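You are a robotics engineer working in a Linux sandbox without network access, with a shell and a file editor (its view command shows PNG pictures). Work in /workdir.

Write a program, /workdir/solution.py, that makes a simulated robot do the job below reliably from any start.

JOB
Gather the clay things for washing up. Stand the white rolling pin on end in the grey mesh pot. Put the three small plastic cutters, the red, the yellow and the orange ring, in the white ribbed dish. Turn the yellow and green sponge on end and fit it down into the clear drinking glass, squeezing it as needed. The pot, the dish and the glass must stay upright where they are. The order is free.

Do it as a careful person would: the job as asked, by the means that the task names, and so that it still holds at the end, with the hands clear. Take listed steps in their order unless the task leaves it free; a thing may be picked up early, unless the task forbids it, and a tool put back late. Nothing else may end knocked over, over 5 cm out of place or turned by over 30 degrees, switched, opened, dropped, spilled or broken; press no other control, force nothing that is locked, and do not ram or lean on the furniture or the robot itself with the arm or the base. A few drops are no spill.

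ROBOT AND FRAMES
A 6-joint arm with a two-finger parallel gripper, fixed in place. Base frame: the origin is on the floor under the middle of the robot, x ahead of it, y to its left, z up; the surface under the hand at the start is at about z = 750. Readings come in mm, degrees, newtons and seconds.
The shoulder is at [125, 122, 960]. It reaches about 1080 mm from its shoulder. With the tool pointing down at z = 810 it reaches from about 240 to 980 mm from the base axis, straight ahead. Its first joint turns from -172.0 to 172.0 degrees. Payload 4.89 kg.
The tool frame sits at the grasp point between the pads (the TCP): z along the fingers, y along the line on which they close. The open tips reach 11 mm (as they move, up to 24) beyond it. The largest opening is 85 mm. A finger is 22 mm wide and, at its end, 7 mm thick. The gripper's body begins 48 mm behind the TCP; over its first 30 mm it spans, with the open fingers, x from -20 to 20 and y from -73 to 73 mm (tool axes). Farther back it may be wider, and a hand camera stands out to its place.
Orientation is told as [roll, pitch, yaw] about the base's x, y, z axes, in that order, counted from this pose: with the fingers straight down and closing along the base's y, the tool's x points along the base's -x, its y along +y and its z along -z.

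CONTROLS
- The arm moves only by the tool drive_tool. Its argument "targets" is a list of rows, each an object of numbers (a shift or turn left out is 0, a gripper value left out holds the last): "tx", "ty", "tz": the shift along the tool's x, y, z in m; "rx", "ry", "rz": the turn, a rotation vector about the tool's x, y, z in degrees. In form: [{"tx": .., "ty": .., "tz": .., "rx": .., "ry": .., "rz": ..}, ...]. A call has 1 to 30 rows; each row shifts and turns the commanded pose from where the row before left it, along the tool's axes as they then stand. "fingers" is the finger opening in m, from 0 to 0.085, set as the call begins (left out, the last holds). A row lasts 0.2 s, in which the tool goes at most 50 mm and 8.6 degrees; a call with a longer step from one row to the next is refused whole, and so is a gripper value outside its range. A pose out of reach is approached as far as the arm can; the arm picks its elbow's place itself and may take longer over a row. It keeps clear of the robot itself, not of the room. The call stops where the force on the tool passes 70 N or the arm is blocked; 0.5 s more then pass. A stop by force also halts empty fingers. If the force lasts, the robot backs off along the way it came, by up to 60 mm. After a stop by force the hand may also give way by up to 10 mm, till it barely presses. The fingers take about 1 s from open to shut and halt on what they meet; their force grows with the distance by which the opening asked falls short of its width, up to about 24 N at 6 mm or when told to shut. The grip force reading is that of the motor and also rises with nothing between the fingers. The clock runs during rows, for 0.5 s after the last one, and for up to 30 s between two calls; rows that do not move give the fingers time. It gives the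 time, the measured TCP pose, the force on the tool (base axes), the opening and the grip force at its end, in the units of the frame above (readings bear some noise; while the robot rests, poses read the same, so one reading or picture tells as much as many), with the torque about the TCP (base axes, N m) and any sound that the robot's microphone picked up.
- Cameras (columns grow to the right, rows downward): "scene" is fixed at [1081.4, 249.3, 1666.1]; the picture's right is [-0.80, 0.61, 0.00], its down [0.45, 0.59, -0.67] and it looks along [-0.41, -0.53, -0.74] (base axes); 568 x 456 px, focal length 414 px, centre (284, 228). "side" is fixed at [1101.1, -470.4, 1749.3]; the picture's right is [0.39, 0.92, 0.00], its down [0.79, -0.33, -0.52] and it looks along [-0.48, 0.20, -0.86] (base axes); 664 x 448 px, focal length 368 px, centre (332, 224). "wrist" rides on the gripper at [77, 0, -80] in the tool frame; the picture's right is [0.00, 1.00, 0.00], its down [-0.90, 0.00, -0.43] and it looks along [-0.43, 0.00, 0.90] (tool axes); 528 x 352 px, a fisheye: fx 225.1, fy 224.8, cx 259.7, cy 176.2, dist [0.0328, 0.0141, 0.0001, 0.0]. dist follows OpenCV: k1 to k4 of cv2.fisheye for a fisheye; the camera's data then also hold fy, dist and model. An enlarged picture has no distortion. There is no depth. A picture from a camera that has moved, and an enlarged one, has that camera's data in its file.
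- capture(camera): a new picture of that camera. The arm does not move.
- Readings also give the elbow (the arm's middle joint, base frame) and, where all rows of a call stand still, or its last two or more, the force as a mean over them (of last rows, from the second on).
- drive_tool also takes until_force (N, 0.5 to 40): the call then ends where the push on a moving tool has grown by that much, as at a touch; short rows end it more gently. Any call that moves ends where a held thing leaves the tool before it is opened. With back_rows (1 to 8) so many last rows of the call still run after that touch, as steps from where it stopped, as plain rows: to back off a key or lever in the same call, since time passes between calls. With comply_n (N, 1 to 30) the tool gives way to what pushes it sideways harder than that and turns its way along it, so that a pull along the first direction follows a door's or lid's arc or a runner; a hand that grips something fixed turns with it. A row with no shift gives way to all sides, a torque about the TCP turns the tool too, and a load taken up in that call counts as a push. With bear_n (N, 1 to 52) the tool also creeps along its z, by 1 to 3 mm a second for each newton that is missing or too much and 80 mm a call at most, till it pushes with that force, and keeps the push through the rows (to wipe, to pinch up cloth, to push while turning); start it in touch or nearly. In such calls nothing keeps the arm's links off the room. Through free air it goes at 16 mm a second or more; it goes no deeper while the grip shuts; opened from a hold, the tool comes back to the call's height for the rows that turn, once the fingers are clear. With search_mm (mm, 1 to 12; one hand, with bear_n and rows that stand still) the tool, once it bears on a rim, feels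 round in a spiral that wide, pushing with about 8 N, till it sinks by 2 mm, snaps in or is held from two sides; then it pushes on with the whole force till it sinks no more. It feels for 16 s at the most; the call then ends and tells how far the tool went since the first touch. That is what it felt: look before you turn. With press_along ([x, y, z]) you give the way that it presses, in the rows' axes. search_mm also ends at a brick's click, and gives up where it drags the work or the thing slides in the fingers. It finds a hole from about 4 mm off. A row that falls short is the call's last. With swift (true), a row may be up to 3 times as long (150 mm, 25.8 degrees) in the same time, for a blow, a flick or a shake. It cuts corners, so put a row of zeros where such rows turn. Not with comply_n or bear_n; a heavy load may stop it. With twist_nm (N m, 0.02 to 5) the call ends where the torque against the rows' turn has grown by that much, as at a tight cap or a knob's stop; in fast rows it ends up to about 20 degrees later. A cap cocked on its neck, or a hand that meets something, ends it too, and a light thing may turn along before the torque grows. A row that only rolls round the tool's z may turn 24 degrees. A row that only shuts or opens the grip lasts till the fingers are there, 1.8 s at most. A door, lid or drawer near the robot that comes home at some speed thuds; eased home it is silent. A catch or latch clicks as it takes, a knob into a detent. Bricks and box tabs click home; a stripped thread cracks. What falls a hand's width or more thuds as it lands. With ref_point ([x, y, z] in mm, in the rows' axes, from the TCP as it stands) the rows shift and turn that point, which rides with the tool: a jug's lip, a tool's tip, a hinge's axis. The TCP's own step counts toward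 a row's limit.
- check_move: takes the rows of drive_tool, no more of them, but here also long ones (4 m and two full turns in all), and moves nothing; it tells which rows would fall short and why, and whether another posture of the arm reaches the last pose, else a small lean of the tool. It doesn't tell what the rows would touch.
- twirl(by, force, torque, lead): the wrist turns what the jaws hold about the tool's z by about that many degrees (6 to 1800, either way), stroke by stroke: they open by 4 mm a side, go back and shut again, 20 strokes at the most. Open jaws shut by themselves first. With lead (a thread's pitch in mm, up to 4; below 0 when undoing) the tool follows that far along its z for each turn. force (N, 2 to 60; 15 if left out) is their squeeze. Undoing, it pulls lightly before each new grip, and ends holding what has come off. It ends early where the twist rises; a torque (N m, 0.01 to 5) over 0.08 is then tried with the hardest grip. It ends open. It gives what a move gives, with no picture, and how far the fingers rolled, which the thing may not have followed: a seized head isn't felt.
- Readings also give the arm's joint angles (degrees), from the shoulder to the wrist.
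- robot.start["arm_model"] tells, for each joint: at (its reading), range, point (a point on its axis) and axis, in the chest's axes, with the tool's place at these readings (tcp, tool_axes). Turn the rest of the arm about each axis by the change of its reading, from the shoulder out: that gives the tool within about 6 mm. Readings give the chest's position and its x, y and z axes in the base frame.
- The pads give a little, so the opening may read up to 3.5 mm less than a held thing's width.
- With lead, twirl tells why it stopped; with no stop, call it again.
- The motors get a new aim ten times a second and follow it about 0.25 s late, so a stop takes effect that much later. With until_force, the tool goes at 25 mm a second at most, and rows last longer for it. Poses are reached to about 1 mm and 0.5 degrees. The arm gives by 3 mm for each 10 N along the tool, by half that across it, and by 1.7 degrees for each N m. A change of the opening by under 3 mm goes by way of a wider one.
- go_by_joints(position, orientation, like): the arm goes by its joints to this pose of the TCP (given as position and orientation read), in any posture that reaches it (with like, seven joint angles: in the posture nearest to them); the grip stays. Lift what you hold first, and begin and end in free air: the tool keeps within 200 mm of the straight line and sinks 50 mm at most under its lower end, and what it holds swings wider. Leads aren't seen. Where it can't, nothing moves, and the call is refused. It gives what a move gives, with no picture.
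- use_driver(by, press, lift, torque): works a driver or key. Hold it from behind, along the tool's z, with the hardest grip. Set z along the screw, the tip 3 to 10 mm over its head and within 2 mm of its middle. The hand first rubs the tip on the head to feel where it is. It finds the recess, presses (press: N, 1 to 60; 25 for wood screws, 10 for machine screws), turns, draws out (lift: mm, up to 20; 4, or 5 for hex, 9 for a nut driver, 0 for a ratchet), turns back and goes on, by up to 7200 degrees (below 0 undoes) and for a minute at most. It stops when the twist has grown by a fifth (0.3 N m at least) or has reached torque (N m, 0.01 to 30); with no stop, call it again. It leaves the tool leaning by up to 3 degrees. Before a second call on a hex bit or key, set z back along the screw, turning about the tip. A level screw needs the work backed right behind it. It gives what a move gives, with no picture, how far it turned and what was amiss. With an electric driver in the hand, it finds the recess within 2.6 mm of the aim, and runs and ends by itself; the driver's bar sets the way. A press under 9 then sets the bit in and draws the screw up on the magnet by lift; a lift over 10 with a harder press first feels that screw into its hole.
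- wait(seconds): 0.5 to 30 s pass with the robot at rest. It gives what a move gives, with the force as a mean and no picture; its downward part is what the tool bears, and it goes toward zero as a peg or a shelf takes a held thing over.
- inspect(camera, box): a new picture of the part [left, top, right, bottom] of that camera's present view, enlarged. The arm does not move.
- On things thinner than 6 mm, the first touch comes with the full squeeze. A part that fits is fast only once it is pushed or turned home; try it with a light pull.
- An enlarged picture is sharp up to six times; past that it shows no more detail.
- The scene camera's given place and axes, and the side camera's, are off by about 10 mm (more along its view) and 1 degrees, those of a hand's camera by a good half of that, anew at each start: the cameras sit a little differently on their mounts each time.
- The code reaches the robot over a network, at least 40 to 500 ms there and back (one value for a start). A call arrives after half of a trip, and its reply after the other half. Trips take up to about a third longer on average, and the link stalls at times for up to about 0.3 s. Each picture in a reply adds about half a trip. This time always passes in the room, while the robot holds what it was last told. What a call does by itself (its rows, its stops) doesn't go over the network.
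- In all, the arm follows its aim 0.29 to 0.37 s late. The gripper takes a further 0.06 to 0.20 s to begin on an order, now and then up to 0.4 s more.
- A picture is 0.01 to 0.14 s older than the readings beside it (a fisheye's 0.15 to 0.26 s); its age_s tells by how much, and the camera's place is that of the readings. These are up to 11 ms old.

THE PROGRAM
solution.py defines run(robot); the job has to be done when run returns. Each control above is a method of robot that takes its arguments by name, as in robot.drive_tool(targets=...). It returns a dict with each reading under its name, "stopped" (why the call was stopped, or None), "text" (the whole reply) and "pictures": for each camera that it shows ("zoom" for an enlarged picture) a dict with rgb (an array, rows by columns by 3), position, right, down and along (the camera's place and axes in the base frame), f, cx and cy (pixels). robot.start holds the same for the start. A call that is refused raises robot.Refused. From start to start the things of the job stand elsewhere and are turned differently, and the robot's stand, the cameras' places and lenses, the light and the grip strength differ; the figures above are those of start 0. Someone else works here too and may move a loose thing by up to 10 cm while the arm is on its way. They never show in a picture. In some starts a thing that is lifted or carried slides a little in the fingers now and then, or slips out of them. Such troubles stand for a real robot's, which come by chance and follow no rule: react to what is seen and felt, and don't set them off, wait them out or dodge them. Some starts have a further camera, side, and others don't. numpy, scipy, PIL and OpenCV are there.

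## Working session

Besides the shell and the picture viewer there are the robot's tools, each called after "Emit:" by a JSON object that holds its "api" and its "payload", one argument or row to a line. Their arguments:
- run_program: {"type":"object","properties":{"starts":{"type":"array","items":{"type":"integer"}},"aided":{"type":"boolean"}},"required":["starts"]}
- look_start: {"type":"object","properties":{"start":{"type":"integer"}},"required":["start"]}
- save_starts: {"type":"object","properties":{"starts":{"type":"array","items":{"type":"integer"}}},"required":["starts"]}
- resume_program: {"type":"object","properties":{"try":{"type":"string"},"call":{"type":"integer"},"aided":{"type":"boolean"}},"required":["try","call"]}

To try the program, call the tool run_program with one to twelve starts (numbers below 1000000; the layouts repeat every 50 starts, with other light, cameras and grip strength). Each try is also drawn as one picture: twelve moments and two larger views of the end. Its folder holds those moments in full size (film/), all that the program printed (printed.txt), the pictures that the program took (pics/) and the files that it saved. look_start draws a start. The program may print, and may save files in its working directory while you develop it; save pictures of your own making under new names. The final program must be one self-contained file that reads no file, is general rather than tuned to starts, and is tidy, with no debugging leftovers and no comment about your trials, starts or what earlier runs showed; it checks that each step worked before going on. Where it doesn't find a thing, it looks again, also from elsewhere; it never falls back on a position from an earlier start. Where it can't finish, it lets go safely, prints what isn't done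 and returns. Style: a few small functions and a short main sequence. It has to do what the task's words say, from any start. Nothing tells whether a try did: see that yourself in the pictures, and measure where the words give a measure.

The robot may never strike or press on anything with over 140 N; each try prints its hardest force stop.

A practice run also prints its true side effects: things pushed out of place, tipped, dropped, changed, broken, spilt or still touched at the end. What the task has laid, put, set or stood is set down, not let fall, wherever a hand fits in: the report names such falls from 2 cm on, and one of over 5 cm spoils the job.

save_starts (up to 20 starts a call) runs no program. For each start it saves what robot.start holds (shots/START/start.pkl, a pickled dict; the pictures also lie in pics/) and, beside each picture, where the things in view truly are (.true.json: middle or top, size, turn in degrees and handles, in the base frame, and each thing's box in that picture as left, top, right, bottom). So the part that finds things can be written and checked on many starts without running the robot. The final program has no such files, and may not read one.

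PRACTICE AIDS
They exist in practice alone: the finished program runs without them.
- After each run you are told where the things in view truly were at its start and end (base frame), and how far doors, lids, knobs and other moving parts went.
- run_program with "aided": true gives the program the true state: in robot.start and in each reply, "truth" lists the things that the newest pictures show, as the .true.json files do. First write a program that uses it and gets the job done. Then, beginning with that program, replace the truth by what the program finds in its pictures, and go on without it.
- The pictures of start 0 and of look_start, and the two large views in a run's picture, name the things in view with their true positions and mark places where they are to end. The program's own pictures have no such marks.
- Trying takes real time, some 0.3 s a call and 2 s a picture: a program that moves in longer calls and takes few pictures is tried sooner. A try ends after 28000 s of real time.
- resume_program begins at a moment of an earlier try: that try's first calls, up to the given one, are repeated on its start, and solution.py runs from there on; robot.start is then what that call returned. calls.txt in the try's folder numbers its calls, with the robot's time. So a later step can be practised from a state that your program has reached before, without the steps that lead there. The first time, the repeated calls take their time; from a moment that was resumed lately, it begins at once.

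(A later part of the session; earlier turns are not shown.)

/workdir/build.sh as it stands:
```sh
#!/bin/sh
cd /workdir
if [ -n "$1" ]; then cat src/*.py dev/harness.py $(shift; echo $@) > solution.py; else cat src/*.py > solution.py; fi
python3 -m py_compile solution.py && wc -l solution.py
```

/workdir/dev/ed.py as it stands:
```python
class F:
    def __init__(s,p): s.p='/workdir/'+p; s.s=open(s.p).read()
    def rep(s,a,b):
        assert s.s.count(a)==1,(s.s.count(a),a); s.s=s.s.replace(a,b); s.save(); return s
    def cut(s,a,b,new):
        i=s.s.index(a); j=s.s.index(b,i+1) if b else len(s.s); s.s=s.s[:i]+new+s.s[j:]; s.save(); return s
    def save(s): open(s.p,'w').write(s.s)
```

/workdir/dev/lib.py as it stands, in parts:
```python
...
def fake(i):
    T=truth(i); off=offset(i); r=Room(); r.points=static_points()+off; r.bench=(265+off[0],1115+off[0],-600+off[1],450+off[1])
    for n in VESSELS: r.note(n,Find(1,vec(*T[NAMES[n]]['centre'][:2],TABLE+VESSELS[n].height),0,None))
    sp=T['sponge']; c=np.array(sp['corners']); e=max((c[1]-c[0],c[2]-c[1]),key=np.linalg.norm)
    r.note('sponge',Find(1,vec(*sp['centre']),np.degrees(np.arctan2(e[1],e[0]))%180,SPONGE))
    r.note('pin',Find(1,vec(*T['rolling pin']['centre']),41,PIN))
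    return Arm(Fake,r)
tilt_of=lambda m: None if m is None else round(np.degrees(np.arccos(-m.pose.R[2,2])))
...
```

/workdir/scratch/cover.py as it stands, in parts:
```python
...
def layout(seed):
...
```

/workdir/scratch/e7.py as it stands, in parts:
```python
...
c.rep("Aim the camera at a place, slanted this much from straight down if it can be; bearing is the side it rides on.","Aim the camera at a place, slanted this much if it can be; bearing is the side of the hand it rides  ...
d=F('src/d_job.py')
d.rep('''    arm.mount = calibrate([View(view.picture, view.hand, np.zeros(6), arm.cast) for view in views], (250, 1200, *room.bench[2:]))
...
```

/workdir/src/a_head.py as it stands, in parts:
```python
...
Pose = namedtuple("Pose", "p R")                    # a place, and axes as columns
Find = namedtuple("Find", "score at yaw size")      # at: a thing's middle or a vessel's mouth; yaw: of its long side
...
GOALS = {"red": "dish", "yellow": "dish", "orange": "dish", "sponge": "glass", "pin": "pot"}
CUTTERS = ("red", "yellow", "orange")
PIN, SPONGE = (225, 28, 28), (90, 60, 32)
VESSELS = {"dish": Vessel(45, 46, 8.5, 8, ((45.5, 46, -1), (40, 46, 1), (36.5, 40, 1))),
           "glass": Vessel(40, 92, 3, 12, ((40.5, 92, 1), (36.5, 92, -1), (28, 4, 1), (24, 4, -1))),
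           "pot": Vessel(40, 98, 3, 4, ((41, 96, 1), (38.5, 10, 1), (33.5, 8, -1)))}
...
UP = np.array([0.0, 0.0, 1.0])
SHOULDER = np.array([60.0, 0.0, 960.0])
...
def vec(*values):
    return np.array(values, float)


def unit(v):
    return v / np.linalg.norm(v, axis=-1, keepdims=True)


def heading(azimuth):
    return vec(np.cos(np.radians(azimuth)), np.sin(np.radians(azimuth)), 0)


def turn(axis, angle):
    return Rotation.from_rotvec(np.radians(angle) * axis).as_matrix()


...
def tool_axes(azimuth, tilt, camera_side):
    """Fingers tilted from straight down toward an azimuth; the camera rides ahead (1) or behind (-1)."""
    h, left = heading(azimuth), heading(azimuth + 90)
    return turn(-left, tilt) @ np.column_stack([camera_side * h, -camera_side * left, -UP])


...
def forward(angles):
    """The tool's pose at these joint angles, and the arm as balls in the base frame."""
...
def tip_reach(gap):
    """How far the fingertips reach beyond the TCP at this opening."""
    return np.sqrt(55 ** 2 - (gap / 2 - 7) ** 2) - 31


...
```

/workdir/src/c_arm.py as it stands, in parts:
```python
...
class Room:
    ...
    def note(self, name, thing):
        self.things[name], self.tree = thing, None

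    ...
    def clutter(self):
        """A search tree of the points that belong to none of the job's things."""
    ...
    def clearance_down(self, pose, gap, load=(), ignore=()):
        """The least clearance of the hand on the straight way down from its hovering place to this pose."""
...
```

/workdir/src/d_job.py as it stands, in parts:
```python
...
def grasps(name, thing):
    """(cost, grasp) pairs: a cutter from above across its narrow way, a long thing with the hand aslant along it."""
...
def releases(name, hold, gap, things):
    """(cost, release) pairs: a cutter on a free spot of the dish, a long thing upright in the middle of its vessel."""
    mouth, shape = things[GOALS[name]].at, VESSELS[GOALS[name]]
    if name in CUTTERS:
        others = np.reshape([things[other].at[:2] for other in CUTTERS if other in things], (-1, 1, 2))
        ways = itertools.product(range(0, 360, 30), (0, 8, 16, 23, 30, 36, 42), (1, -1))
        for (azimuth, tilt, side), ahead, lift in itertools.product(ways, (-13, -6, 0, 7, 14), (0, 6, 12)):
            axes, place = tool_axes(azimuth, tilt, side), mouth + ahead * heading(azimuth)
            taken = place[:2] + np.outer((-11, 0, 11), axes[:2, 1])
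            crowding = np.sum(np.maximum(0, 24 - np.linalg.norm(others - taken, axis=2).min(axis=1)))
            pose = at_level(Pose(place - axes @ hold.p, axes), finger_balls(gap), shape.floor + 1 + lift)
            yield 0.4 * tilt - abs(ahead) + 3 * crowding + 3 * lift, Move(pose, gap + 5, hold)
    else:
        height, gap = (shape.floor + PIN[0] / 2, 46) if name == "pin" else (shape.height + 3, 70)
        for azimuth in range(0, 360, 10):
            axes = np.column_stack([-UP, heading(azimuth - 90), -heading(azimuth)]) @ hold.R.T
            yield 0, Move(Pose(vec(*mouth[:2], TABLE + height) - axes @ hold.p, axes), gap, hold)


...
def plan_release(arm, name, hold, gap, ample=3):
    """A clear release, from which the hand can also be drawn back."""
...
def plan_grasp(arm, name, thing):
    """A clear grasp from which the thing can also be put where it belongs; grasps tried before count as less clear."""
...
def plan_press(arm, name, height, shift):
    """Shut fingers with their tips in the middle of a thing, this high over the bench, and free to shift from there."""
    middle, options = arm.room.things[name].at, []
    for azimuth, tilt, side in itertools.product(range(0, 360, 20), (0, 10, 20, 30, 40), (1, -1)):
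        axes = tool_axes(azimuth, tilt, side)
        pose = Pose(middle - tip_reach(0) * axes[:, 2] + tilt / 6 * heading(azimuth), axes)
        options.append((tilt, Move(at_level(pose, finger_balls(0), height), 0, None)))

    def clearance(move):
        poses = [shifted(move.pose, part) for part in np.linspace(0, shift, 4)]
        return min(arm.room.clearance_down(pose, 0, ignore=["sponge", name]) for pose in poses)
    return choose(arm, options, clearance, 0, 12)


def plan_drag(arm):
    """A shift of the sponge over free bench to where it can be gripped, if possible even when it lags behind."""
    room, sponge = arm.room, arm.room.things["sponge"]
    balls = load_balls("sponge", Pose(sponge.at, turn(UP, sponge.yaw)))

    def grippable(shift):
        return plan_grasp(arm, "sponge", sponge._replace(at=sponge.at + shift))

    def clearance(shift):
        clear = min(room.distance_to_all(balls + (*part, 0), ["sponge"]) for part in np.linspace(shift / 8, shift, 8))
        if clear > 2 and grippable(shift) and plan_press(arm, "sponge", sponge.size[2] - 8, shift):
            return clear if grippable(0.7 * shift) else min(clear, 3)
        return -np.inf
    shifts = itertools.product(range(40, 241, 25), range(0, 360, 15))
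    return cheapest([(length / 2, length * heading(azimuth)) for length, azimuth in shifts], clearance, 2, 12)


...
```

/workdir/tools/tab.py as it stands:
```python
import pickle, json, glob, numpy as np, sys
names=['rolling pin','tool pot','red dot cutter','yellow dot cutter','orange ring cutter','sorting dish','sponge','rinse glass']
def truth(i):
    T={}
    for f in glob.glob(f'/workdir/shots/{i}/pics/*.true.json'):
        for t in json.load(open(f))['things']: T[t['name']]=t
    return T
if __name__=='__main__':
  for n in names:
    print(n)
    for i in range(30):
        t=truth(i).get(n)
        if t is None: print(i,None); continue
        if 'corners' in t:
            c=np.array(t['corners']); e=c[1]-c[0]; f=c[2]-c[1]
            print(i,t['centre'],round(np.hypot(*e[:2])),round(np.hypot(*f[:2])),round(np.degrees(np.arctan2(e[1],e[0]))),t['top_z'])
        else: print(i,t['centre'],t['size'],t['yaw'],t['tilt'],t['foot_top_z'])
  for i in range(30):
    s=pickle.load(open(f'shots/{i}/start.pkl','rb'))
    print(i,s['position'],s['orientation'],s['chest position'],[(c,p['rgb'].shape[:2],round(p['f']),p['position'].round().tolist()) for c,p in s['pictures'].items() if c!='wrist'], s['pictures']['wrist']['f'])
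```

```bash
cd /workdir && awk '/showing orange/{f=1} f{print} /line_up sponge/{if(f)exit}' runs/029_start32/log.txt | cut -c1-230 | grep -v "inhand"; echo; grep "plan_release \(red\|yellow\|orange\)\|plan_grasp \(red\|yellow\|orange\)\|showing\|lower" runs/029_start38/log.txt | cut -c1-200; cat runs/028_start32/pics/127_wrist.json | head -c 600; sed -n 95,125p runs/028_start32/calls.txt | tr '\n' ';'
```

```text
  >> showing orange = 123.36 
  >> is_in orange = True 
  >> put_away orange = True 
92 t181.6 cpu0.3 rows16  [1007.3, 92.5, 921.8] [0, 30, -120] F [-0.7, -0.2, 0.4] gap 22.3 0.2   
93 capture {'camera': 'wrist'} cpu0.0
  >> glance sponge = [Find(0.90 [1059.  179.  766.] y112 [90 60 32]) Find(0.61 [1051.5  170.   795. ] y112 [60 32 90]) Find(0.60 [1063.5  177.5  780. ] y112 [90 32 60])] 
  >> spot sponge = True Find(0.90 [1059.  179.  766.] y112 [90 60 32])
  >> plan_grasp sponge = None 
  >> plan_drag = [-116.7 -116.7    0. ] 
94 t195.0 cpu10.9 rows9 {'fingers': 0.0} [1052.4, 177.0, 904.9] [0, 30, -160] F [0.0, -0.6, 1.0] gap 0.1 19.5   
95 capture {'camera': 'wrist'} cpu0.0
  >> glance sponge = [Find(0.42 [1070.   182.5  780. ] y112 [90 32 60]) Find(0.38 [1059.5  178.   766. ] y112 [90 60 32]) Find(0.31 [1070.   176.5  795. ] y112 [60 32 90])] 
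  >> stays sponge = True 
96 t204.2 cpu3.1 rows27 {'until_force': 6} [1052.5, 175.8, 800.3] [0, 30, -160] F [-1.0, 0.3, 3.2] gap 0.1 15.0   
  >> lower = 0.71 
97 t210.9 cpu0.0 rows30 {'until_force': 9} [951.2, 72.0, 799.4] [0, 30, -160] F [1.4, 0.8, 3.4] gap 0.1 15.0   
      truth sponge [961.0, 79.0, 767.0] None None 787.0
98 t212.4 cpu0.0 rows4 {'until_force': 9} [936.4, 58.7, 799.3] [0, 30, -160] F [1.8, 1.7, 3.3] gap 0.1 15.1   
      truth sponge [947.0, 66.0, 767.0] None None 787.0
99 t214.6 cpu0.0 rows8  [936.1, 57.9, 903.8] [0, 30, -160] F [0.5, 0.0, 0.6] gap 0.1 18.7   
      truth sponge [945.0, 63.0, 766.0] None None 782.0
100 t216.6 cpu0.3 rows5  [907.5, 46.3, 941.6] [0, 15, -150] F [0.7, -0.4, 0.4] gap 0.1 19.4   
101 capture {'camera': 'wrist'} cpu0.0
  >> glance sponge = [Find(0.86 [945.5  62.5 766. ] y115 [90 60 32]) Find(0.60 [956.   68.5 780. ] y115 [90 32 60]) Find(0.57 [933.5  80.5 795. ] y25 [60 32 90])] 
  >> spot sponge = True Find(0.86 [945.5  62.5 766. ] y115 [90 60 32])
  >> plan_grasp sponge = [Pose([936.3  82.5 777.7] z[ 0.18 -0.38 -0.91] x[ 0.38 -0.82  0.42]) 76 Pose([15.  -0.  28.9] z[-0.42  0.    0.91] x[ 0.91 -0.    0.42])] 
  >> draw_nearer = None 
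  >> plan_grasp sponge = [Pose([936.3  82.5 777.7] z[ 0.18 -0.38 -0.91] x[ 0.38 -0.82  0.42]) 76 Pose([15.  -0.  28.9] z[-0.42  0.    0.91] x[ 0.91 -0.    0.42])] 
102 t227.0 cpu3.7 rows30 {'fingers': 0.076} [926.0, 64.9, 906.2] [-12, -8, 10] F [-0.1, 0.7, -0.6] gap 76.0 0.1   
103 t232.4 cpu0.0 rows24 {'fingers': 0.076} [936.9, 80.4, 895.7] [0, 25, 115] F [0.5, 0.6, -0.5] gap 76.0 0.0   
104 capture {'camera': 'wrist'} cpu0.0
  >> glance sponge = [Find(0.85 [944.5  63.  766. ] y115 [90 60 32]) Find(0.59 [955.  66. 780.] y115 [90 32 60]) Find(0.55 [947.5  42.  795. ] y25 [60 32 90])] 
  >> stays sponge = True 
105 t239.9 cpu3.1 rows12 {'until_force': 5} [936.6, 80.5, 807.1] [0, 25, 114] F [0.2, -0.1, -1.0] gap 76.0 0.0   
106 capture {'camera': 'wrist'} cpu0.0
  >> glance sponge = [Find(0.80 [943.   64.5 766. ] y115 [90 60 32]) Find(0.75 [946.   58.5 795. ] y115 [60 32 90]) Find(0.54 [955.  60. 780.] y115 [90 32 60])] 
  >> stays sponge = True 
  >> line_up sponge = [Pose([936.3  82.5 777.7] z[ 0.18 -0.38 -0.91] x[ 0.38 -0.82  0.42]) 76 Pose([15.  -0.  28.9] z[-0.42  0.    0.91] x[ 0.91 -0.    0.42])] 

  >> plan_grasp red = [Pose([ 573.8 -291.5  776.5] z[ 0.  0. -1.] x[-0. -1.  0.]) 23 Pose([ 0.   0.  19.5] z[-1.  0.  0.] x[0. 0. 1.])] 
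  >> lower = 0.30 
  >> plan_release red = [Pose([1023.2 -327.   790.5] z[ 0.5  -0.   -0.87] x[-0.87 -0.   -0.5 ]) 18 Pose([ 0.   0.  19.5] z[-1.  0.  0.] x[0. 0. 1.])] 
  >> lower = -3.42 
  >> showing red = 152.35 
  >> plan_grasp yellow = [Pose([ 580.6 -314.1  776.5] z[ 0.  0. -1.] x[-0.94  0.34  0.  ]) 23 Pose([ 0.   0.  19.5] z[-1.  0.  0.] x[0. 0. 1.])] 
  >> lower = -0.24 
  >> plan_release yellow = [Pose([1029.  -326.5  790.1] z[ 0.59 -0.   -0.81] x[-0.81 -0.   -0.59]) 18 Pose([ 0.   0.  19.5] z[-1.  0.  0.] x[0. 0. 1.])] 
  >> lower = 3.82 
  >> showing yellow = 212.62 
  >> plan_grasp orange = [Pose([ 530.3 -358.6  776.5] z[ 0.  0. -1.] x[-0.71 -0.71  0.  ]) 27 Pose([ 0.   0.  19.5] z[-1. -0.  0.] x[0. 0. 1.])] 
  >> lower = 0.00 
  >> plan_release orange = [Pose([1011.2 -326.   796.5] z[ 0.5  -0.   -0.87] x[-0.87 -0.   -0.5 ]) 22 Pose([ 0.   0.  19.5] z[-1. -0.  0.] x[0. 0. 1.])] 
  >> lower = -2.69 
  >> showing orange = 164.53 
  >> lower = 0.68 
  >> lower = -0.42 
  >> showing sponge = 2420.97 
  >> lower = 0.99 
  >> lower = -0.22 
  >> lower = 0.60 
  >> showing pin = 1891.46 
{"position": [984.4, 137.9, 1038.5], "right": [-0.4989, -0.8667, -0.0024], "down": [-0.8524, 0.4902, 0.1822], "along": [-0.1567, 0.093, -0.9832], "f": 225.1, "cx": 259.7, "cy": 176.2, "fy": 224.8, "dist": [0.0328, 0.0141, 0.0001, 0.0], "model": "fisheye", "age_s": 0.176}95 203.6 s capture;96 213.1 s drive_tool;97 219.8 s drive_tool;98 222.3 s drive_tool;99 224.6 s drive_tool;100 228.5 s drive_tool;101 228.6 s capture;102 235.4 s drive_tool;103 235.4 s capture;104 241.4 s drive_tool;105 241.5 s capture;106 249.4 s drive_tool;107 251.9 s drive_tool;108 253.8 s drive_tool;109 255.5 s drive_tool;110 255.5 s capture;111 260.8 s drive_tool;112 260.9 s capture;113 267.2 s drive_tool;114 267.3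 s capture;115 275.3 s drive_tool;116 277.7 s drive_tool;117 279.6 s drive_tool;118 281.4 s drive_tool;119 281.4 s capture;120 286.7 s drive_tool;121 286.7 s capture;122 292.8 s drive_tool;123 292.8 s capture;124 293.1 s capture;125 295.0 s drive_tool;
```

```bash
cd /workdir && cat tools/mont.py | head -20; python3 - <<'EOF'
from PIL import Image, ImageDraw
ns=[114,117,124,127,129,135,137,140,146,148,156,158,164,174,184,192,202,212,222,231]
W,H=352,235
im=Image.new('RGB',(W*4,H*5))
for i,n in enumerate(ns):
    p=Image.open(f'runs/028_start32/pics/{n:03d}_wrist.png').convert('RGB').crop((110,40,410,240)).resize((W,H)); ImageDraw.Draw(p).text((4,4),str(n),fill=(255,0,0)); im.paste(p,(W*(i%4),H*(i//4)))
im.save('scratch/m32.png')
EOF
```

```text
import sys, cv2, numpy as np
def mont(files, out, cols=3, scale=1.0, labels=True):
    ims=[cv2.imread(f) if isinstance(f,str) else f for f in files]
    ims=[cv2.resize(i,None,fx=scale,fy=scale,interpolation=cv2.INTER_CUBIC if scale>1 else cv2.INTER_AREA) for i in ims]
    h=max(i.shape[0] for i in ims); w=max(i.shape[1] for i in ims)
    rows=(len(ims)+cols-1)//cols
    M=np.zeros((rows*h,cols*w,3),np.uint8)
    for k,i in enumerate(ims):
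        r,c=divmod(k,cols); M[r*h:r*h+i.shape[0],c*w:c*w+i.shape[1]]=i
        if labels and isinstance(files[k],str): cv2.putText(M,'/'.join(files[k].split('/')[-3:])[-40:],(c*w+3,r*h+12),0,0.4,(0,255,255),1)
    cv2.imwrite(out,M)
if __name__=='__main__':
    mont(sys.argv[4:],sys.argv[1],int(sys.argv[2]),float(sys.argv[3]))
```

View /workdir/scratch/m32.png

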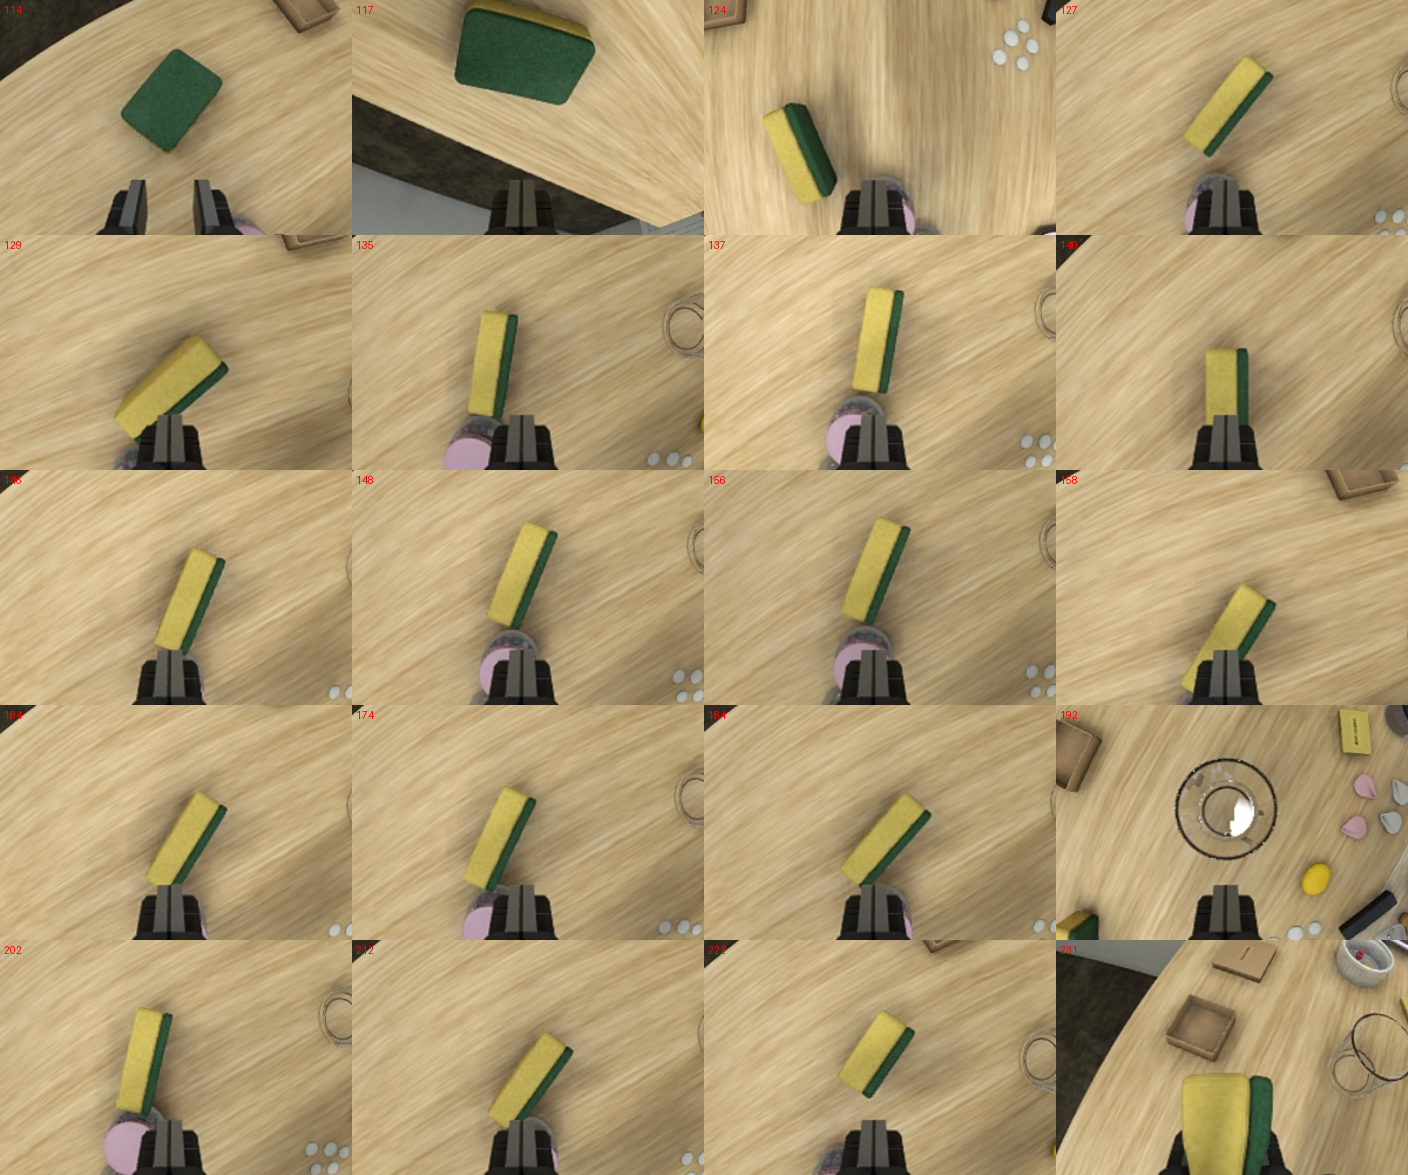

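```bash
cd /workdir && cat scratch/cover.py; cat dev/lib.py
```

```text
exec(open('/workdir/dev/lib.py').read())
from multiprocessing import Pool
def static():
    c='/workdir/scratch/static2.npy'
    if not os.path.exists(c):
        P=[]
        for run in ('017_start1','017_start14','015_start5','017_start12'):
            a=replay(run,30); P.append(a.room.clutter().data-offset(int(run.split('start')[1])))
        keep=np.sum([cKDTree(Q).query(P[0])[0]<5 for Q in P[1:]],axis=0)>=2
        np.save(c,P[0][keep])
    return np.load(c)
S=static(); TS=[(truth(i),offset(i)) for i in range(30)]; tree=cKDTree(S[:,:2])
def layout(seed):
    rng=np.random.default_rng(seed)
    while True:
        off=vec(rng.choice([0,50,100,150]),rng.choice([-200,-50,-50,0,0,0,50,50,100]),0); r=Room(); r.points=S+off; r.bench=(258+off[0],1113+off[0],-600+off[1],450+off[1])
        def pos(n,j,idx=None):
            while True:
                T,o=TS[rng.choice(idx or range(30))]
                if NAMES[n] in T: return vec(*T[NAMES[n]]['centre'])-o+off+vec(*rng.normal(0,j,2),0)
        for n in VESSELS: r.things[n]=Find(1,vec(*pos(n,4 if n=='pot' else 15)[:2],TABLE+VESSELS[n].height),0,None)
        r.things['pin']=Find(1,vec(469,-459,764)+off,41,PIN)
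        r.things['sponge']=Find(1,pos('sponge',20),rng.uniform(0,180),SPONGE)
        r.things['orange']=Find(1,vec(*pos('orange',6,[1,2,9] if seed%2 else None)[:2],757),rng.uniform(0,180),(19,18,13))
        r.things['red']=Find(1,vec(474,-293,757)+off,90,(18.5,14.5,13)); r.things['yellow']=Find(1,vec(481,-316,757)+off,165,(16,15,13))
        t=r.things; sb=np.array(load_balls('sponge',Pose(t['sponge'].at,turn(UP,t['sponge'].yaw))))
        ok=all(np.hypot(*(t[n].at-SHOULDER)[:2])<1040 for n in t) and np.linalg.norm((t['dish'].at-t['glass'].at)[:2])>115
        ok=ok and all(tree.query(t[n].at[:2]-off[:2])[0]>VESSELS[n].radius+12 for n in ('dish','glass')) and tree.query(sb[:,:2]-off[:2])[0].min()>16+15
        ok=ok and all(np.hypot(*(sb[:,:2]-t[n].at[:2]).T).min()>VESSELS[n].radius+16+20 for n in VESSELS) and np.linalg.norm((t['pot'].at-t['orange'].at)[:2])>64 and r.distance('pin',t['orange'].at[None])[0]>24 and tree.query(t['orange'].at[:2]-off[:2])[0]>18
        if ok: return Arm(Fake,r),off
def check(seed):
    a,off=layout(seed); r=a.room; t=r.things; bad=[]; info=[]
    for n in CUTTERS:
        g=plan_grasp(a,n,t[n])
        if not g: bad.append(n); continue
        if n=='orange': info.append(f"ring {r.clearance_down(g.pose,g.gap,ignore=[n]):.0f}")
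        del t[n]; m=plan_release(a,n,g.hold,17 if n=='orange' else 13)
        if not m: bad.append('rel '+n); continue
        p=m.pose.p+m.pose.R@g.hold.p; r.note(n,Find(0,vec(*p[:2],757),0,(14,14,14)))
    if not plan_grasp(a,'sponge',t['sponge']):
        d=plan_drag(a); info.append('drag')
        if d is None: bad.append('sponge')
    if not plan_press(a,'glass',96,80*UP): bad.append('press')
    if not plan_grasp(a,'pin',t['pin']): bad.append('pin')
    return seed,bad,info
if __name__=='__main__':
    with Pool(os.cpu_count()) as p: R=p.map(check,range(int(sys.argv[1])),1)
    for s,b,i in R:
        if b: a,off=layout(s); print(s,b,off,{n:np.round(a.room.things[n].at-off)[:2].tolist() for n in ('pot','orange','dish','glass','sponge')},round(a.room.things['sponge'].yaw))
    print('bad',sum(bool(b) for _,b,_ in R),'drag',sum('drag' in i for _,_,i in R),'ring',sorted(int(i[0].split()[1]) for _,_,i in R if i and i[0]!='drag')[:60])
import sys,pickle,time,glob,os
sys.path.insert(0,'/workdir/tools')
from mont import mont
from tab import truth
for _f in sorted(glob.glob('/workdir/src/*.py')): exec(compile(open(_f).read(),_f,'exec'))
NAMES={'pin':'rolling pin','pot':'tool pot','red':'red dot cutter','yellow':'yellow dot cutter','orange':'orange ring cutter','dish':'sorting dish','sponge':'sponge','glass':'rinse glass'}
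def offset(i): return np.array(truth(i%50)['rolling pin']['centre'])-[469,-459,764]
def load(run):
    D=pickle.load(open(f'/workdir/runs/{run}/log.pkl','rb')); D['views']=[View(l['picture'],l['hand'],D['mount'],D['cast']) for l in D['log']]; return D
def bgr(v): return v.picture['rgb'][...,::-1].copy()
def hullpic(points,lim,base=None,s=1):
    im=np.zeros((lim[1]-lim[0],lim[3]-lim[2],3),'u1') if base is None else base
    p=points[(points[:,0]>lim[0])&(points[:,0]<lim[1]-2)&(points[:,1]>lim[2])&(points[:,1]<lim[3]-2)]; p=p[np.argsort(p[:,2])]
    c=cv2.applyColorMap(np.uint8((p[:,2:]-750)*3),cv2.COLORMAP_TURBO)[:,0]
    for d in (0,1): im[(p[:,0]-lim[0]).astype(int)+d,(p[:,1]-lim[2]).astype(int)]=c
    return im
def mosaic(V,lim,h=0):
    g=Grid(lim,1); return np.dstack([fuse(V,g.at_height(h),[v.picture['rgb'][...,k] for v in V]) for k in (2,1,0)]).astype('u1')
class Fake:
    start={'position':[600,-200,1120],'orientation':[0,0,0],'finger_gap':20}
def static_points():
    c='/workdir/scratch/static.npy'
    if not os.path.exists(c):
        D=load('015_start5'); r=Room(); r.start_map(D['views'][1:9])
        for v in D['views'][9:]: r.carve(v)
        for k,t in D['things'].items():
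            if k in VESSELS: r.note(k,Find(*t))
        np.save(c,r.clutter().data-offset(5))
    return np.load(c)
def fake(i):
    T=truth(i); off=offset(i); r=Room(); r.points=static_points()+off; r.bench=(265+off[0],1115+off[0],-600+off[1],450+off[1])
    for n in VESSELS: r.note(n,Find(1,vec(*T[NAMES[n]]['centre'][:2],TABLE+VESSELS[n].height),0,None))
    sp=T['sponge']; c=np.array(sp['corners']); e=max((c[1]-c[0],c[2]-c[1]),key=np.linalg.norm)
    r.note('sponge',Find(1,vec(*sp['centre']),np.degrees(np.arctan2(e[1],e[0]))%180,SPONGE))
    r.note('pin',Find(1,vec(*T['rolling pin']['centre']),41,PIN))
    return Arm(Fake,r)
tilt_of=lambda m: None if m is None else round(np.degrees(np.arccos(-m.pose.R[2,2])))
def replay(run,upto=None):
    """Arm with the Room as the run had it after view number upto (things from the truth)."""
    D=load(run); V=D['views']; r=Room(); r.start_map(V[1:9])
    for v,l in list(zip(V,D['log']))[9:]:
        if upto is not None and l['n']>upto: break
        if 'dist' in v.picture: r.carve(v)
        last=l
    T=last['truth']
    for n in VESSELS: r.note(n,Find(1,vec(*T[NAMES[n]]['centre'][:2],TABLE+VESSELS[n].height),0,None))
    sp=T['sponge']; c=np.array(sp['corners']); e=max((c[1]-c[0],c[2]-c[1]),key=np.linalg.norm)
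    r.note('sponge',Find(1,vec(*sp['centre']),np.degrees(np.arctan2(e[1],e[0]))%180,SPONGE))
    r.note('pin',Find(1,vec(*T['rolling pin']['centre']),41,PIN))
    for n,s in (('red',(18,14,13)),('yellow',(16,14,13)),('orange',(18,18,13))):
        if NAMES[n] in T: r.note(n,Find(1,vec(*T[NAMES[n]]['centre'][:2],757),0,s))
    a=Arm(Fake,r); a.D=D; return a
def why(r,pose,gap,ignore):
    top=hover(pose,hand_balls(gap)); best=(np.inf,)
    for p in np.linspace(pose.p,top.p,6):
        q=Pose(p,pose.R); hb=hand_balls(gap); balls=np.vstack([placed(hb,q),forward(joints(q))[1]]); P=balls[:,:3]
        d,k=r.clutter().query(P); ds={'clutter':d,'wall':P[:,1]-r.bench[2],'end':r.bench[3]-P[:,1],**{n:r.distance(n,P) for n in r.things if n not in ignore}}
        for n,x in ds.items():
            x=x-balls[:,3]; j=x.argmin()
            if x[j]<best[0]: best=(round(x[j],1),n,'up',round(p[2]-pose.p[2]),'ball',np.round(hb[j]).tolist() if j<len(hb) else f'arm{j-len(hb)}',np.round(r.clutter().data[k[j]]).tolist() if n=='clutter' else '')
    return best
def best_grasps(a,name,n=4,thing=None):
    r=a.room; thing=thing or r.things[name]
    L=sorted([(r.clearance_down(m.pose,m.gap,ignore=[name]),c,m) for c,m in grasps(name,thing)],key=lambda x:-x[0])
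    for cl,c,m in L[:n]:
        if cl>-1e9: print('   ',name,round(cl,1),'cost',round(c),'tilt',tilt_of(m),'z',np.round(m.pose.R[:,2],2),'x',np.round(m.pose.R[:,0],2),why(r,m.pose,m.gap,[name]))
def moment(run,pat):
    import re
    n=0
    for line in open(f'/workdir/runs/{run}/log.txt'):
        m=re.match(r'(\d+) ',line)
        if m: n=int(m[1])
        if pat in line: return n
```

```bash
cd /workdir && cp -r src scratch/src_028 && cat > scratch/dishes.py <<'EOF'
exec(open('/workdir/scratch/cover.py').read().split('def check')[0])
DISHES=[(1027,-328),(1034,-318),(1037,-347),(1028,7),(1022,-191),(993,-324),(1040,-100),(1045,-250),(995,-110),(984,-251),(930,-240),(857,-477),(968,-260),(1010,-400),(904,-242),(1015,-300)]
def check(k):
    a=fake(1); r=a.room; t=r.things; t['dish']=t['dish']._replace(at=vec(*DISHES[k],796)); t['glass']=t['glass']._replace(at=vec(900,200,842)); t['sponge']=t['sponge']._replace(at=vec(900,350,766)); r.bench=(*r.bench[:2],-700,400)
    r.points=r.points[r.points[:,0]<850] if k!=11 else r.points[:1]; r.tree=None
    hold=Pose(vec(0,0,19.5),np.column_stack([[0,0,1],[0,1,0],[-1,0,0]])); P=[]; out=[]; t0=time.process_time()
    for n in CUTTERS:
        a.pose=Pose(vec(570,-300,900),tool_axes(90,0,1))
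        m=plan_release(a,n,hold,17 if n=='orange' else 13)
        if not m: out.append('none'); continue
        p=m.pose.p+m.pose.R@hold.p; r.note(n,Find(0,vec(*p[:2],757),0,(14,14,14))); P.append(p[:2])
        out.append(f"{np.round(p[:2]-DISHES[k]).astype(int).tolist()} h{p[2]-765:.0f} t{tilt_of(m)} c{r.clearance_down(m.pose,m.gap,(),CUTTERS):.0f}")
    return f"{DISHES[k]} d {sorted(int(np.linalg.norm(x-y)) for x,y in itertools.combinations(P,2))} | "+' | '.join(out)+f' cpu{time.process_time()-t0:.0f}'
if __name__=='__main__':
    with Pool(os.cpu_count()) as p: print('\n'.join(p.map(check,range(len(DISHES)),1)))
EOF
timeout 500 python3 scratch/dishes.py
python3 - <<'EOF'
import sys; sys.path.insert(0,'/workdir/dev')
from ed import F
d=F('src/d_job.py')
d.rep('''        for (azimuth, tilt, side), ahead, lift in itertools.product(ways, (-13, -6, 0, 7, 14), (0, 6, 12)):
            axes, place = tool_axes(azimuth, tilt, side), mouth + ahead * heading(azimuth)
''','''        spots = [(ahead, 0) for ahead in (-13, -6, 0, 7, 14)] + list(itertools.product((0, 8), (-9, 9)))
        for (azimuth, tilt, side), (ahead, aside), lift in itertools.product(ways, spots, (0, 6, 12)):
            axes, place = tool_axes(azimuth, tilt, side), mouth + turn(UP, azimuth) @ (ahead, aside, 0)
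''')
d.rep('''.min(axis=1)))''','''.min(axis=1)) ** 2)''')
d.rep('''+ 3 * crowding +''','''+ crowding / 3 +''')
EOF
echo; timeout 500 python3 scratch/dishes.py
```

```text
(1027, -328) d [8, 12, 20] | [6, -4] h9 t30 c1 | [14, 0] h9 t36 c-0 | [-6, 0] h15 t30 c1 cpu7
(1034, -318) d [7, 19, 19] | [12, -7] h9 t36 c-0 | [-5, 3] h15 t30 c1 | [14, 0] h15 t36 c4 cpu8
(1037, -347) d [7, 19, 19] | [12, -7] h16 t42 c2 | [-5, 3] h15 t36 c-2 | [14, 0] h16 t42 c1 cpu7
(1028, 7) d [8, 20, 26] | [7, 0] h1 t16 c1 | [-13, 0] h7 t16 c-1 | [12, -7] h2 t23 c-1 cpu6
(1022, -191) d [7, 26, 27] | [14, 0] h2 t23 c0 | [-13, 0] h7 t16 c-1 | [12, -7] h2 t23 c-1 cpu6
(993, -324) d [7, 26, 26] | [12, -7] h2 t23 c0 | [-11, 6] h7 t16 c-1 | [14, 0] h2 t23 c-1 cpu6
(1040, -100) d [7, 26, 27] | [14, 0] h2 t23 c0 | [-13, 0] h7 t16 c-1 | [12, -7] h9 t30 c2 cpu6
(1045, -250) d [0, 20, 20] | [14, 0] h9 t30 c3 | [-6, 0] h15 t30 c1 | [14, 0] h9 t30 c2 cpu7
(995, -110) d [7, 26, 27] | [14, 0] h1 t16 c2 | [-13, 0] h6 t8 c2 | [12, -7] h1 t16 c1 cpu5
(984, -251) d [7, 26, 26] | [14, 0] h1 t16 c2 | [-11, 6] h7 t16 c-1 | [12, -7] h1 t16 c1 cpu6
(930, -240) d [7, 26, 26] | [12, -7] h-0 t8 c3 | [-11, 6] h-2 t0 c0 | [7, -12] h-0 t8 c2 cpu5
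(857, -477) d [7, 26, 26] | [12, -7] h1 t16 c2 | [-11, 6] h6 t8 c2 | [7, -12] h1 t16 c1 cpu4
(968, -260) d [7, 26, 26] | [12, -7] h1 t16 c2 | [-11, 6] h6 t8 c2 | [14, 0] h1 t16 c1 cpu5
(1010, -400) d [7, 19, 19] | [12, -7] h9 t36 c-0 | [-5, 3] h15 t30 c1 | [14, 0] h16 t42 c1 cpu8
(904, -242) d [19, 24, 27] | [12, -7] h-0 t8 c3 | [-7, 12] h-0 t8 c3 | [-7, -12] h-0 t8 c2 cpu5
(1015, -300) d [7, 26, 26] | [12, -7] h9 t30 c3 | [-11, 6] h14 t23 c-0 | [14, 0] h9 t30 c2 cpu6

(1027, -328) d [8, 12, 19] | [6, -4] h9 t30 c1 | [-5, 3] h15 t30 c1 | [14, 0] h15 t36 c4 cpu11
(1034, -318) d [7, 19, 19] | [12, -7] h9 t36 c-0 | [-5, 3] h15 t30 c1 | [14, 0] h15 t36 c4 cpu12
(1037, -347) d [7, 19, 19] | [12, -7] h16 t42 c2 | [-5, 3] h15 t36 c-2 | [14, 0] h16 t42 c1 cpu11
(1028, 7) d [8, 20, 26] | [7, 0] h1 t16 c1 | [-13, 0] h7 t16 c-1 | [12, -7] h2 t23 c-1 cpu9
(1022, -191) d [8, 20, 26] | [14, 0] h2 t23 c0 | [-6, 0] h7 t16 c1 | [-11, 6] h7 t16 c-2 cpu9
(993, -324) d [12, 13, 26] | [12, -7] h2 t23 c0 | [-11, 6] h7 t16 c-1 | [0, 0] h8 t23 c0 cpu9
(1040, -100) d [13, 14, 27] | [14, 0] h2 t23 c0 | [-13, 0] h7 t16 c-1 | [0, 0] h8 t23 c0 cpu10
(1045, -250) d [7, 19, 20] | [14, 0] h9 t30 c3 | [-6, 0] h15 t30 c1 | [12, -7] h15 t36 c4 cpu11
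(995, -110) d [11, 20, 23] | [14, 0] h1 t16 c2 | [-6, 0] h-0 t8 c1 | [-6, 11] h7 t16 c-2 cpu8
(984, -251) d [11, 20, 23] | [14, 0] h1 t16 c2 | [-6, 0] h7 t16 c1 | [-6, 11] h7 t16 c-2 cpu8
(930, -240) d [19, 19, 26] | [12, -7] h-0 t8 c3 | [-11, 6] h-2 t0 c0 | [7, 12] h-0 t8 c2 cpu8
(857, -477) d [11, 19, 23] | [12, -7] h1 t16 c2 | [-5, 3] h-0 t8 c1 | [0, 13] h7 t16 c-2 cpu7
(968, -260) d [12, 13, 26] | [12, -7] h1 t16 c2 | [-11, 6] h6 t8 c2 | [0, 0] h1 t16 c-0 cpu8
(1010, -400) d [7, 19, 19] | [12, -7] h9 t36 c-0 | [-5, 3] h15 t30 c1 | [14, 0] h16 t42 c1 cpu12
(904, -242) d [19, 24, 27] | [12, -7] h-0 t8 c3 | [-7, 12] h-0 t8 c3 | [-7, -12] h-0 t8 c2 cpu8
(1015, -300) d [8, 19, 26] | [12, -7] h9 t30 c3 | [-5, 3] h14 t23 c4 | [-13, 0] h14 t23 c-1 cpu9
```

```bash
cd /workdir && cp scratch/src_028/d_job.py src/d_job.py && python3 - <<'EOF'
import sys; sys.path.insert(0,'/workdir/dev')
from ed import F
d=F('src/d_job.py')
d.rep('''    """Shut fingers with their tips in the middle of a thing, this high over the bench, and free to shift from there."""
    middle, options = arm.room.things[name].at, []
''','''    """Shut fingers with their tips on a thing, this high over the bench, and free to shift from there.

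    They press behind its middle, so that a thing which they drag along does not tip over forward.
    """
    place, options = arm.room.things[name].at - 12 * unit(shift), []
''')
d.rep('Pose(middle - tip_reach(0)','Pose(place - tip_reach(0)')
d.rep('range(40, 241, 25)','range(sponge.size[2] + 8, 241, 25)')
EOF
cat > scratch/drags.py <<'EOF'
exec(open('/workdir/scratch/cover.py').read().split('def check')[0])
def check(seed):
    a,off=layout(1000+seed); r=a.room; t=r.things; rng=np.random.default_rng(seed)
    for _ in range(200):
        ang=rng.uniform(-8,14); at=SHOULDER*(1,1,0)+rng.uniform(960,1035)*heading(ang)+766*UP
        if all(np.hypot(*(at-t[n].at)[:2])>115 for n in VESSELS) and at[0]<r.bench[1]-55 and r.clutter().query(at)[0]>75: break
    else: return None
    size=SPONGE if seed%3 else (90,32,60); at[2]=750+size[2]/2
    r.note('sponge',Find(1,at,rng.uniform(60,150),size))
    if plan_grasp(a,'sponge',t['sponge']): return None
    d=plan_drag(a)
    if d is None: return f'{seed} NONE {at.round()} {size} r{np.hypot(*(at-SHOULDER)[:2]):.0f} {t["sponge"].yaw:.0f}'
    return f'{seed} h{size[2]} r{np.hypot(*(at-SHOULDER)[:2]):.0f} {d[:2].round()} t{tilt_of(plan_press(a,"sponge",size[2]-8,d))}'
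if __name__=='__main__':
    with Pool(os.cpu_count()) as p: print('; '.join(x for x in p.map(check,range(int(sys.argv[1])),1) if x))
EOF
timeout 550 python3 scratch/drags.py 48
```

```text
1 h32 r1031 [-87.  23.] t40; 2 h32 r967 [-39. -10.] t20; 6 h60 r1007 [-93.   0.] t30; 7 h32 r1027 [-40.   0.] t40; 8 h32 r989 [-135.  -36.] t30; 9 h60 r982 [-66. -18.] t30; 10 h32 r971 [-140.    0.] t20; 13 h32 r1024 [-63.  17.] t40; 14 h32 r987 [-46. -46.] t30; 15 h60 r1023 [-162.  -43.] t40; 16 h32 r972 [-87.  23.] t20; 17 h32 r988 [-65.   0.] t30; 18 h60 r1002 [-114.  -31.] t30; 19 h32 r1029 [-165.   95.] t40; 20 h32 r994 [-56.  32.] t30; 21 h60 r1005 [-59.  34.] t30; 23 h32 r1008 [-28.  28.] t30; 24 h60 r998 [-59. -34.] t30; 25 h32 r1019 [-10.  39.] t30; 28 h32 r1026 [-65.   0.] t40; 29 h32 r980 [ 0. 40.] t20; 30 h60 r1025 [-143.    0.] t40; 31 h32 r965 [-40.   0.] t20; 33 h60 r979 [-66. -18.] t20; 34 h32 r1027 [-165.  -95.] t40; 36 h60 r990 [-68.   0.] t30; 37 h32 r1010 [-10.  39.] t30; 41 NONE [1052.  229.  766.] (90, 60, 32) r1018 71; 43 h32 r963 [40.  0.] t20; 46 h32 r1018 [-134. -134.] t40; 47 h32 r1017 [-159.  -43.] t30
```

```bash
cd /workdir && cat > scratch/d41.py <<'EOF'
exec(open('/workdir/scratch/drags.py').read().split('def check')[0].replace(".split('def check')[0]",".split('def check')[0]") if 0 else open('/workdir/scratch/cover.py').read().split('def check')[0])
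seed=41
a,off=layout(1000+seed); r=a.room; t=r.things
r.note('sponge',Find(1,vec(1052,229,766),71,SPONGE))
print(off,r.bench,{n:t[n].at.round().tolist() for n in ('dish','glass')})
for back in (0,6,12):
    s=t['sponge']; 
    print(back,tilt_of(plan_press(a,'sponge',24,-40*heading(10))))
print(plan_drag(a))
exec(open('/workdir/scratch/src_028/d_job.py').read()); print('old',plan_drag(a))
print('release', plan_release(a,'sponge',next(grasps('sponge',t['sponge']))[1].hold,30,-2) is not None)
EOF
timeout 550 python3 scratch/d41.py
```

```text
[150. -50.   0.] (np.float64(408.0), np.float64(1263.0), np.float64(-650.0), np.float64(400.0)) {'dish': [1022.0, -116.0, 796.0], 'glass': [1019.0, 8.0, 842.0]}
0 40
6 40
12 40
None
old None
release True
```

```bash
cd /workdir && cat > dev/only_sponge.py <<'EOF'

for _k in ('red','yellow','orange','pin'): del GOALS[_k]
EOF
./build.sh dev dev/only_sponge.py
```

```text
1076 solution.py
```

Emit:
{"api": "resume_program", "payload": {
  "try": "028_start32",
  "call": 101,
  "aided": true
}}

```text
start 32: the program ran to its end; ended at 405 s after 67 calls; force stops 0; side effects: none; picture: runs/030_start32/film.png
truly, at the start (base frame, mm): rolling pin middle [569.0, -459.0, 764.0], turned 41.0 degrees; tool pot middle [430.0, -460.0, 799.0], turned -90.0 degrees; red dot cutter middle [574.0, -293.0, 756.0], turned -90.0 degrees; sorting dish middle [923.0, -279.0, 773.0], turned -157.0 degrees; yellow dot cutter middle [581.0, -316.0, 756.0], turned -105.0 degrees; orange ring cutter middle [481.0, -276.0, 755.0], turned 102.0 degrees; sponge middle [1058.0, 179.0, 766.0]; rinse glass middle [892.0, -80.0, 796.0], turned 140.0 degrees; clay scale tare button middle [504.0, 280.0, 769.0], slid to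 -0.0 (shut 0.0, open 2.0); clay scale middle [590.0, 335.0, 759.0], turned -90.0 degrees; clear bead tray middle [576.0, 61.0, 753.0], turned -90.0 degrees; sheeter thickness dial middle [540.0, 504.0, 855.0], turned to 0.0 degrees (shut 0.0, open 100.0); large white clay block middle [577.0, -32.0, 762.0]
truly, at the end (base frame, mm): rolling pin middle [569.0, -459.0, 764.0], turned 41.0 degrees; tool pot middle [430.0, -460.0, 799.0], turned -90.0 degrees; sorting dish middle [923.0, -279.0, 773.0], turned -156.0 degrees; sponge middle [892.0, -81.0, 810.0]; rinse glass middle [892.0, -80.0, 796.0], turned 140.0 degrees; dark purple clay offcut middle [636.0, -253.0, 775.0]; oblong lilac clay lump middle [630.0, -172.0, 756.0]; crumpled violet clay lump middle [614.0, -148.0, 758.0]; wrapped purple clay block middle [642.0, -261.0, 760.0], turned -86.0 degrees; ochre clay lump middle [571.0, -139.0, 758.0]; pink clay lump middle [633.0, -132.0, 759.0]; resin jar lid middle [765.0, -300.0, 801.0], turned -98.0 degrees; plain black clay disc middle [534.0, -134.0, 758.0]; plain black clay disc middle [520.0, -134.0, 758.0]; plain black clay disc middle [533.0, -119.0, 758.0]; plain black clay disc middle [520.0, -117.0, 758.0]
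truly, parts that move: clay scale tare button slides from 0 (shut) to 2 (open) mm: -0 at the start, -0 to -0 on the way, -0 at the end; sheeter thickness dial turns from 0 (shut) to 100 (open) degrees: 0 at the start, 0 to 0 on the way, 0 at the end; dial turns from 0 (shut) to 355 (open) degrees: 0 at the start, 0 to 0 on the way, 0 at the end; UV lamp start key slides from 0 (shut) to 2 (open) mm: -0 at the start, -0 to -0 on the way, -0 at the end; UV lamp drawer slides from 0 (shut) to 85 (open) mm: 0 at the start, 0 to 0 on the way, 0 at the end; pliers handle turns from 0 (shut) to 14 (open) degrees: -0 at the start, -0 to -0 on the way, -0 at the end
```

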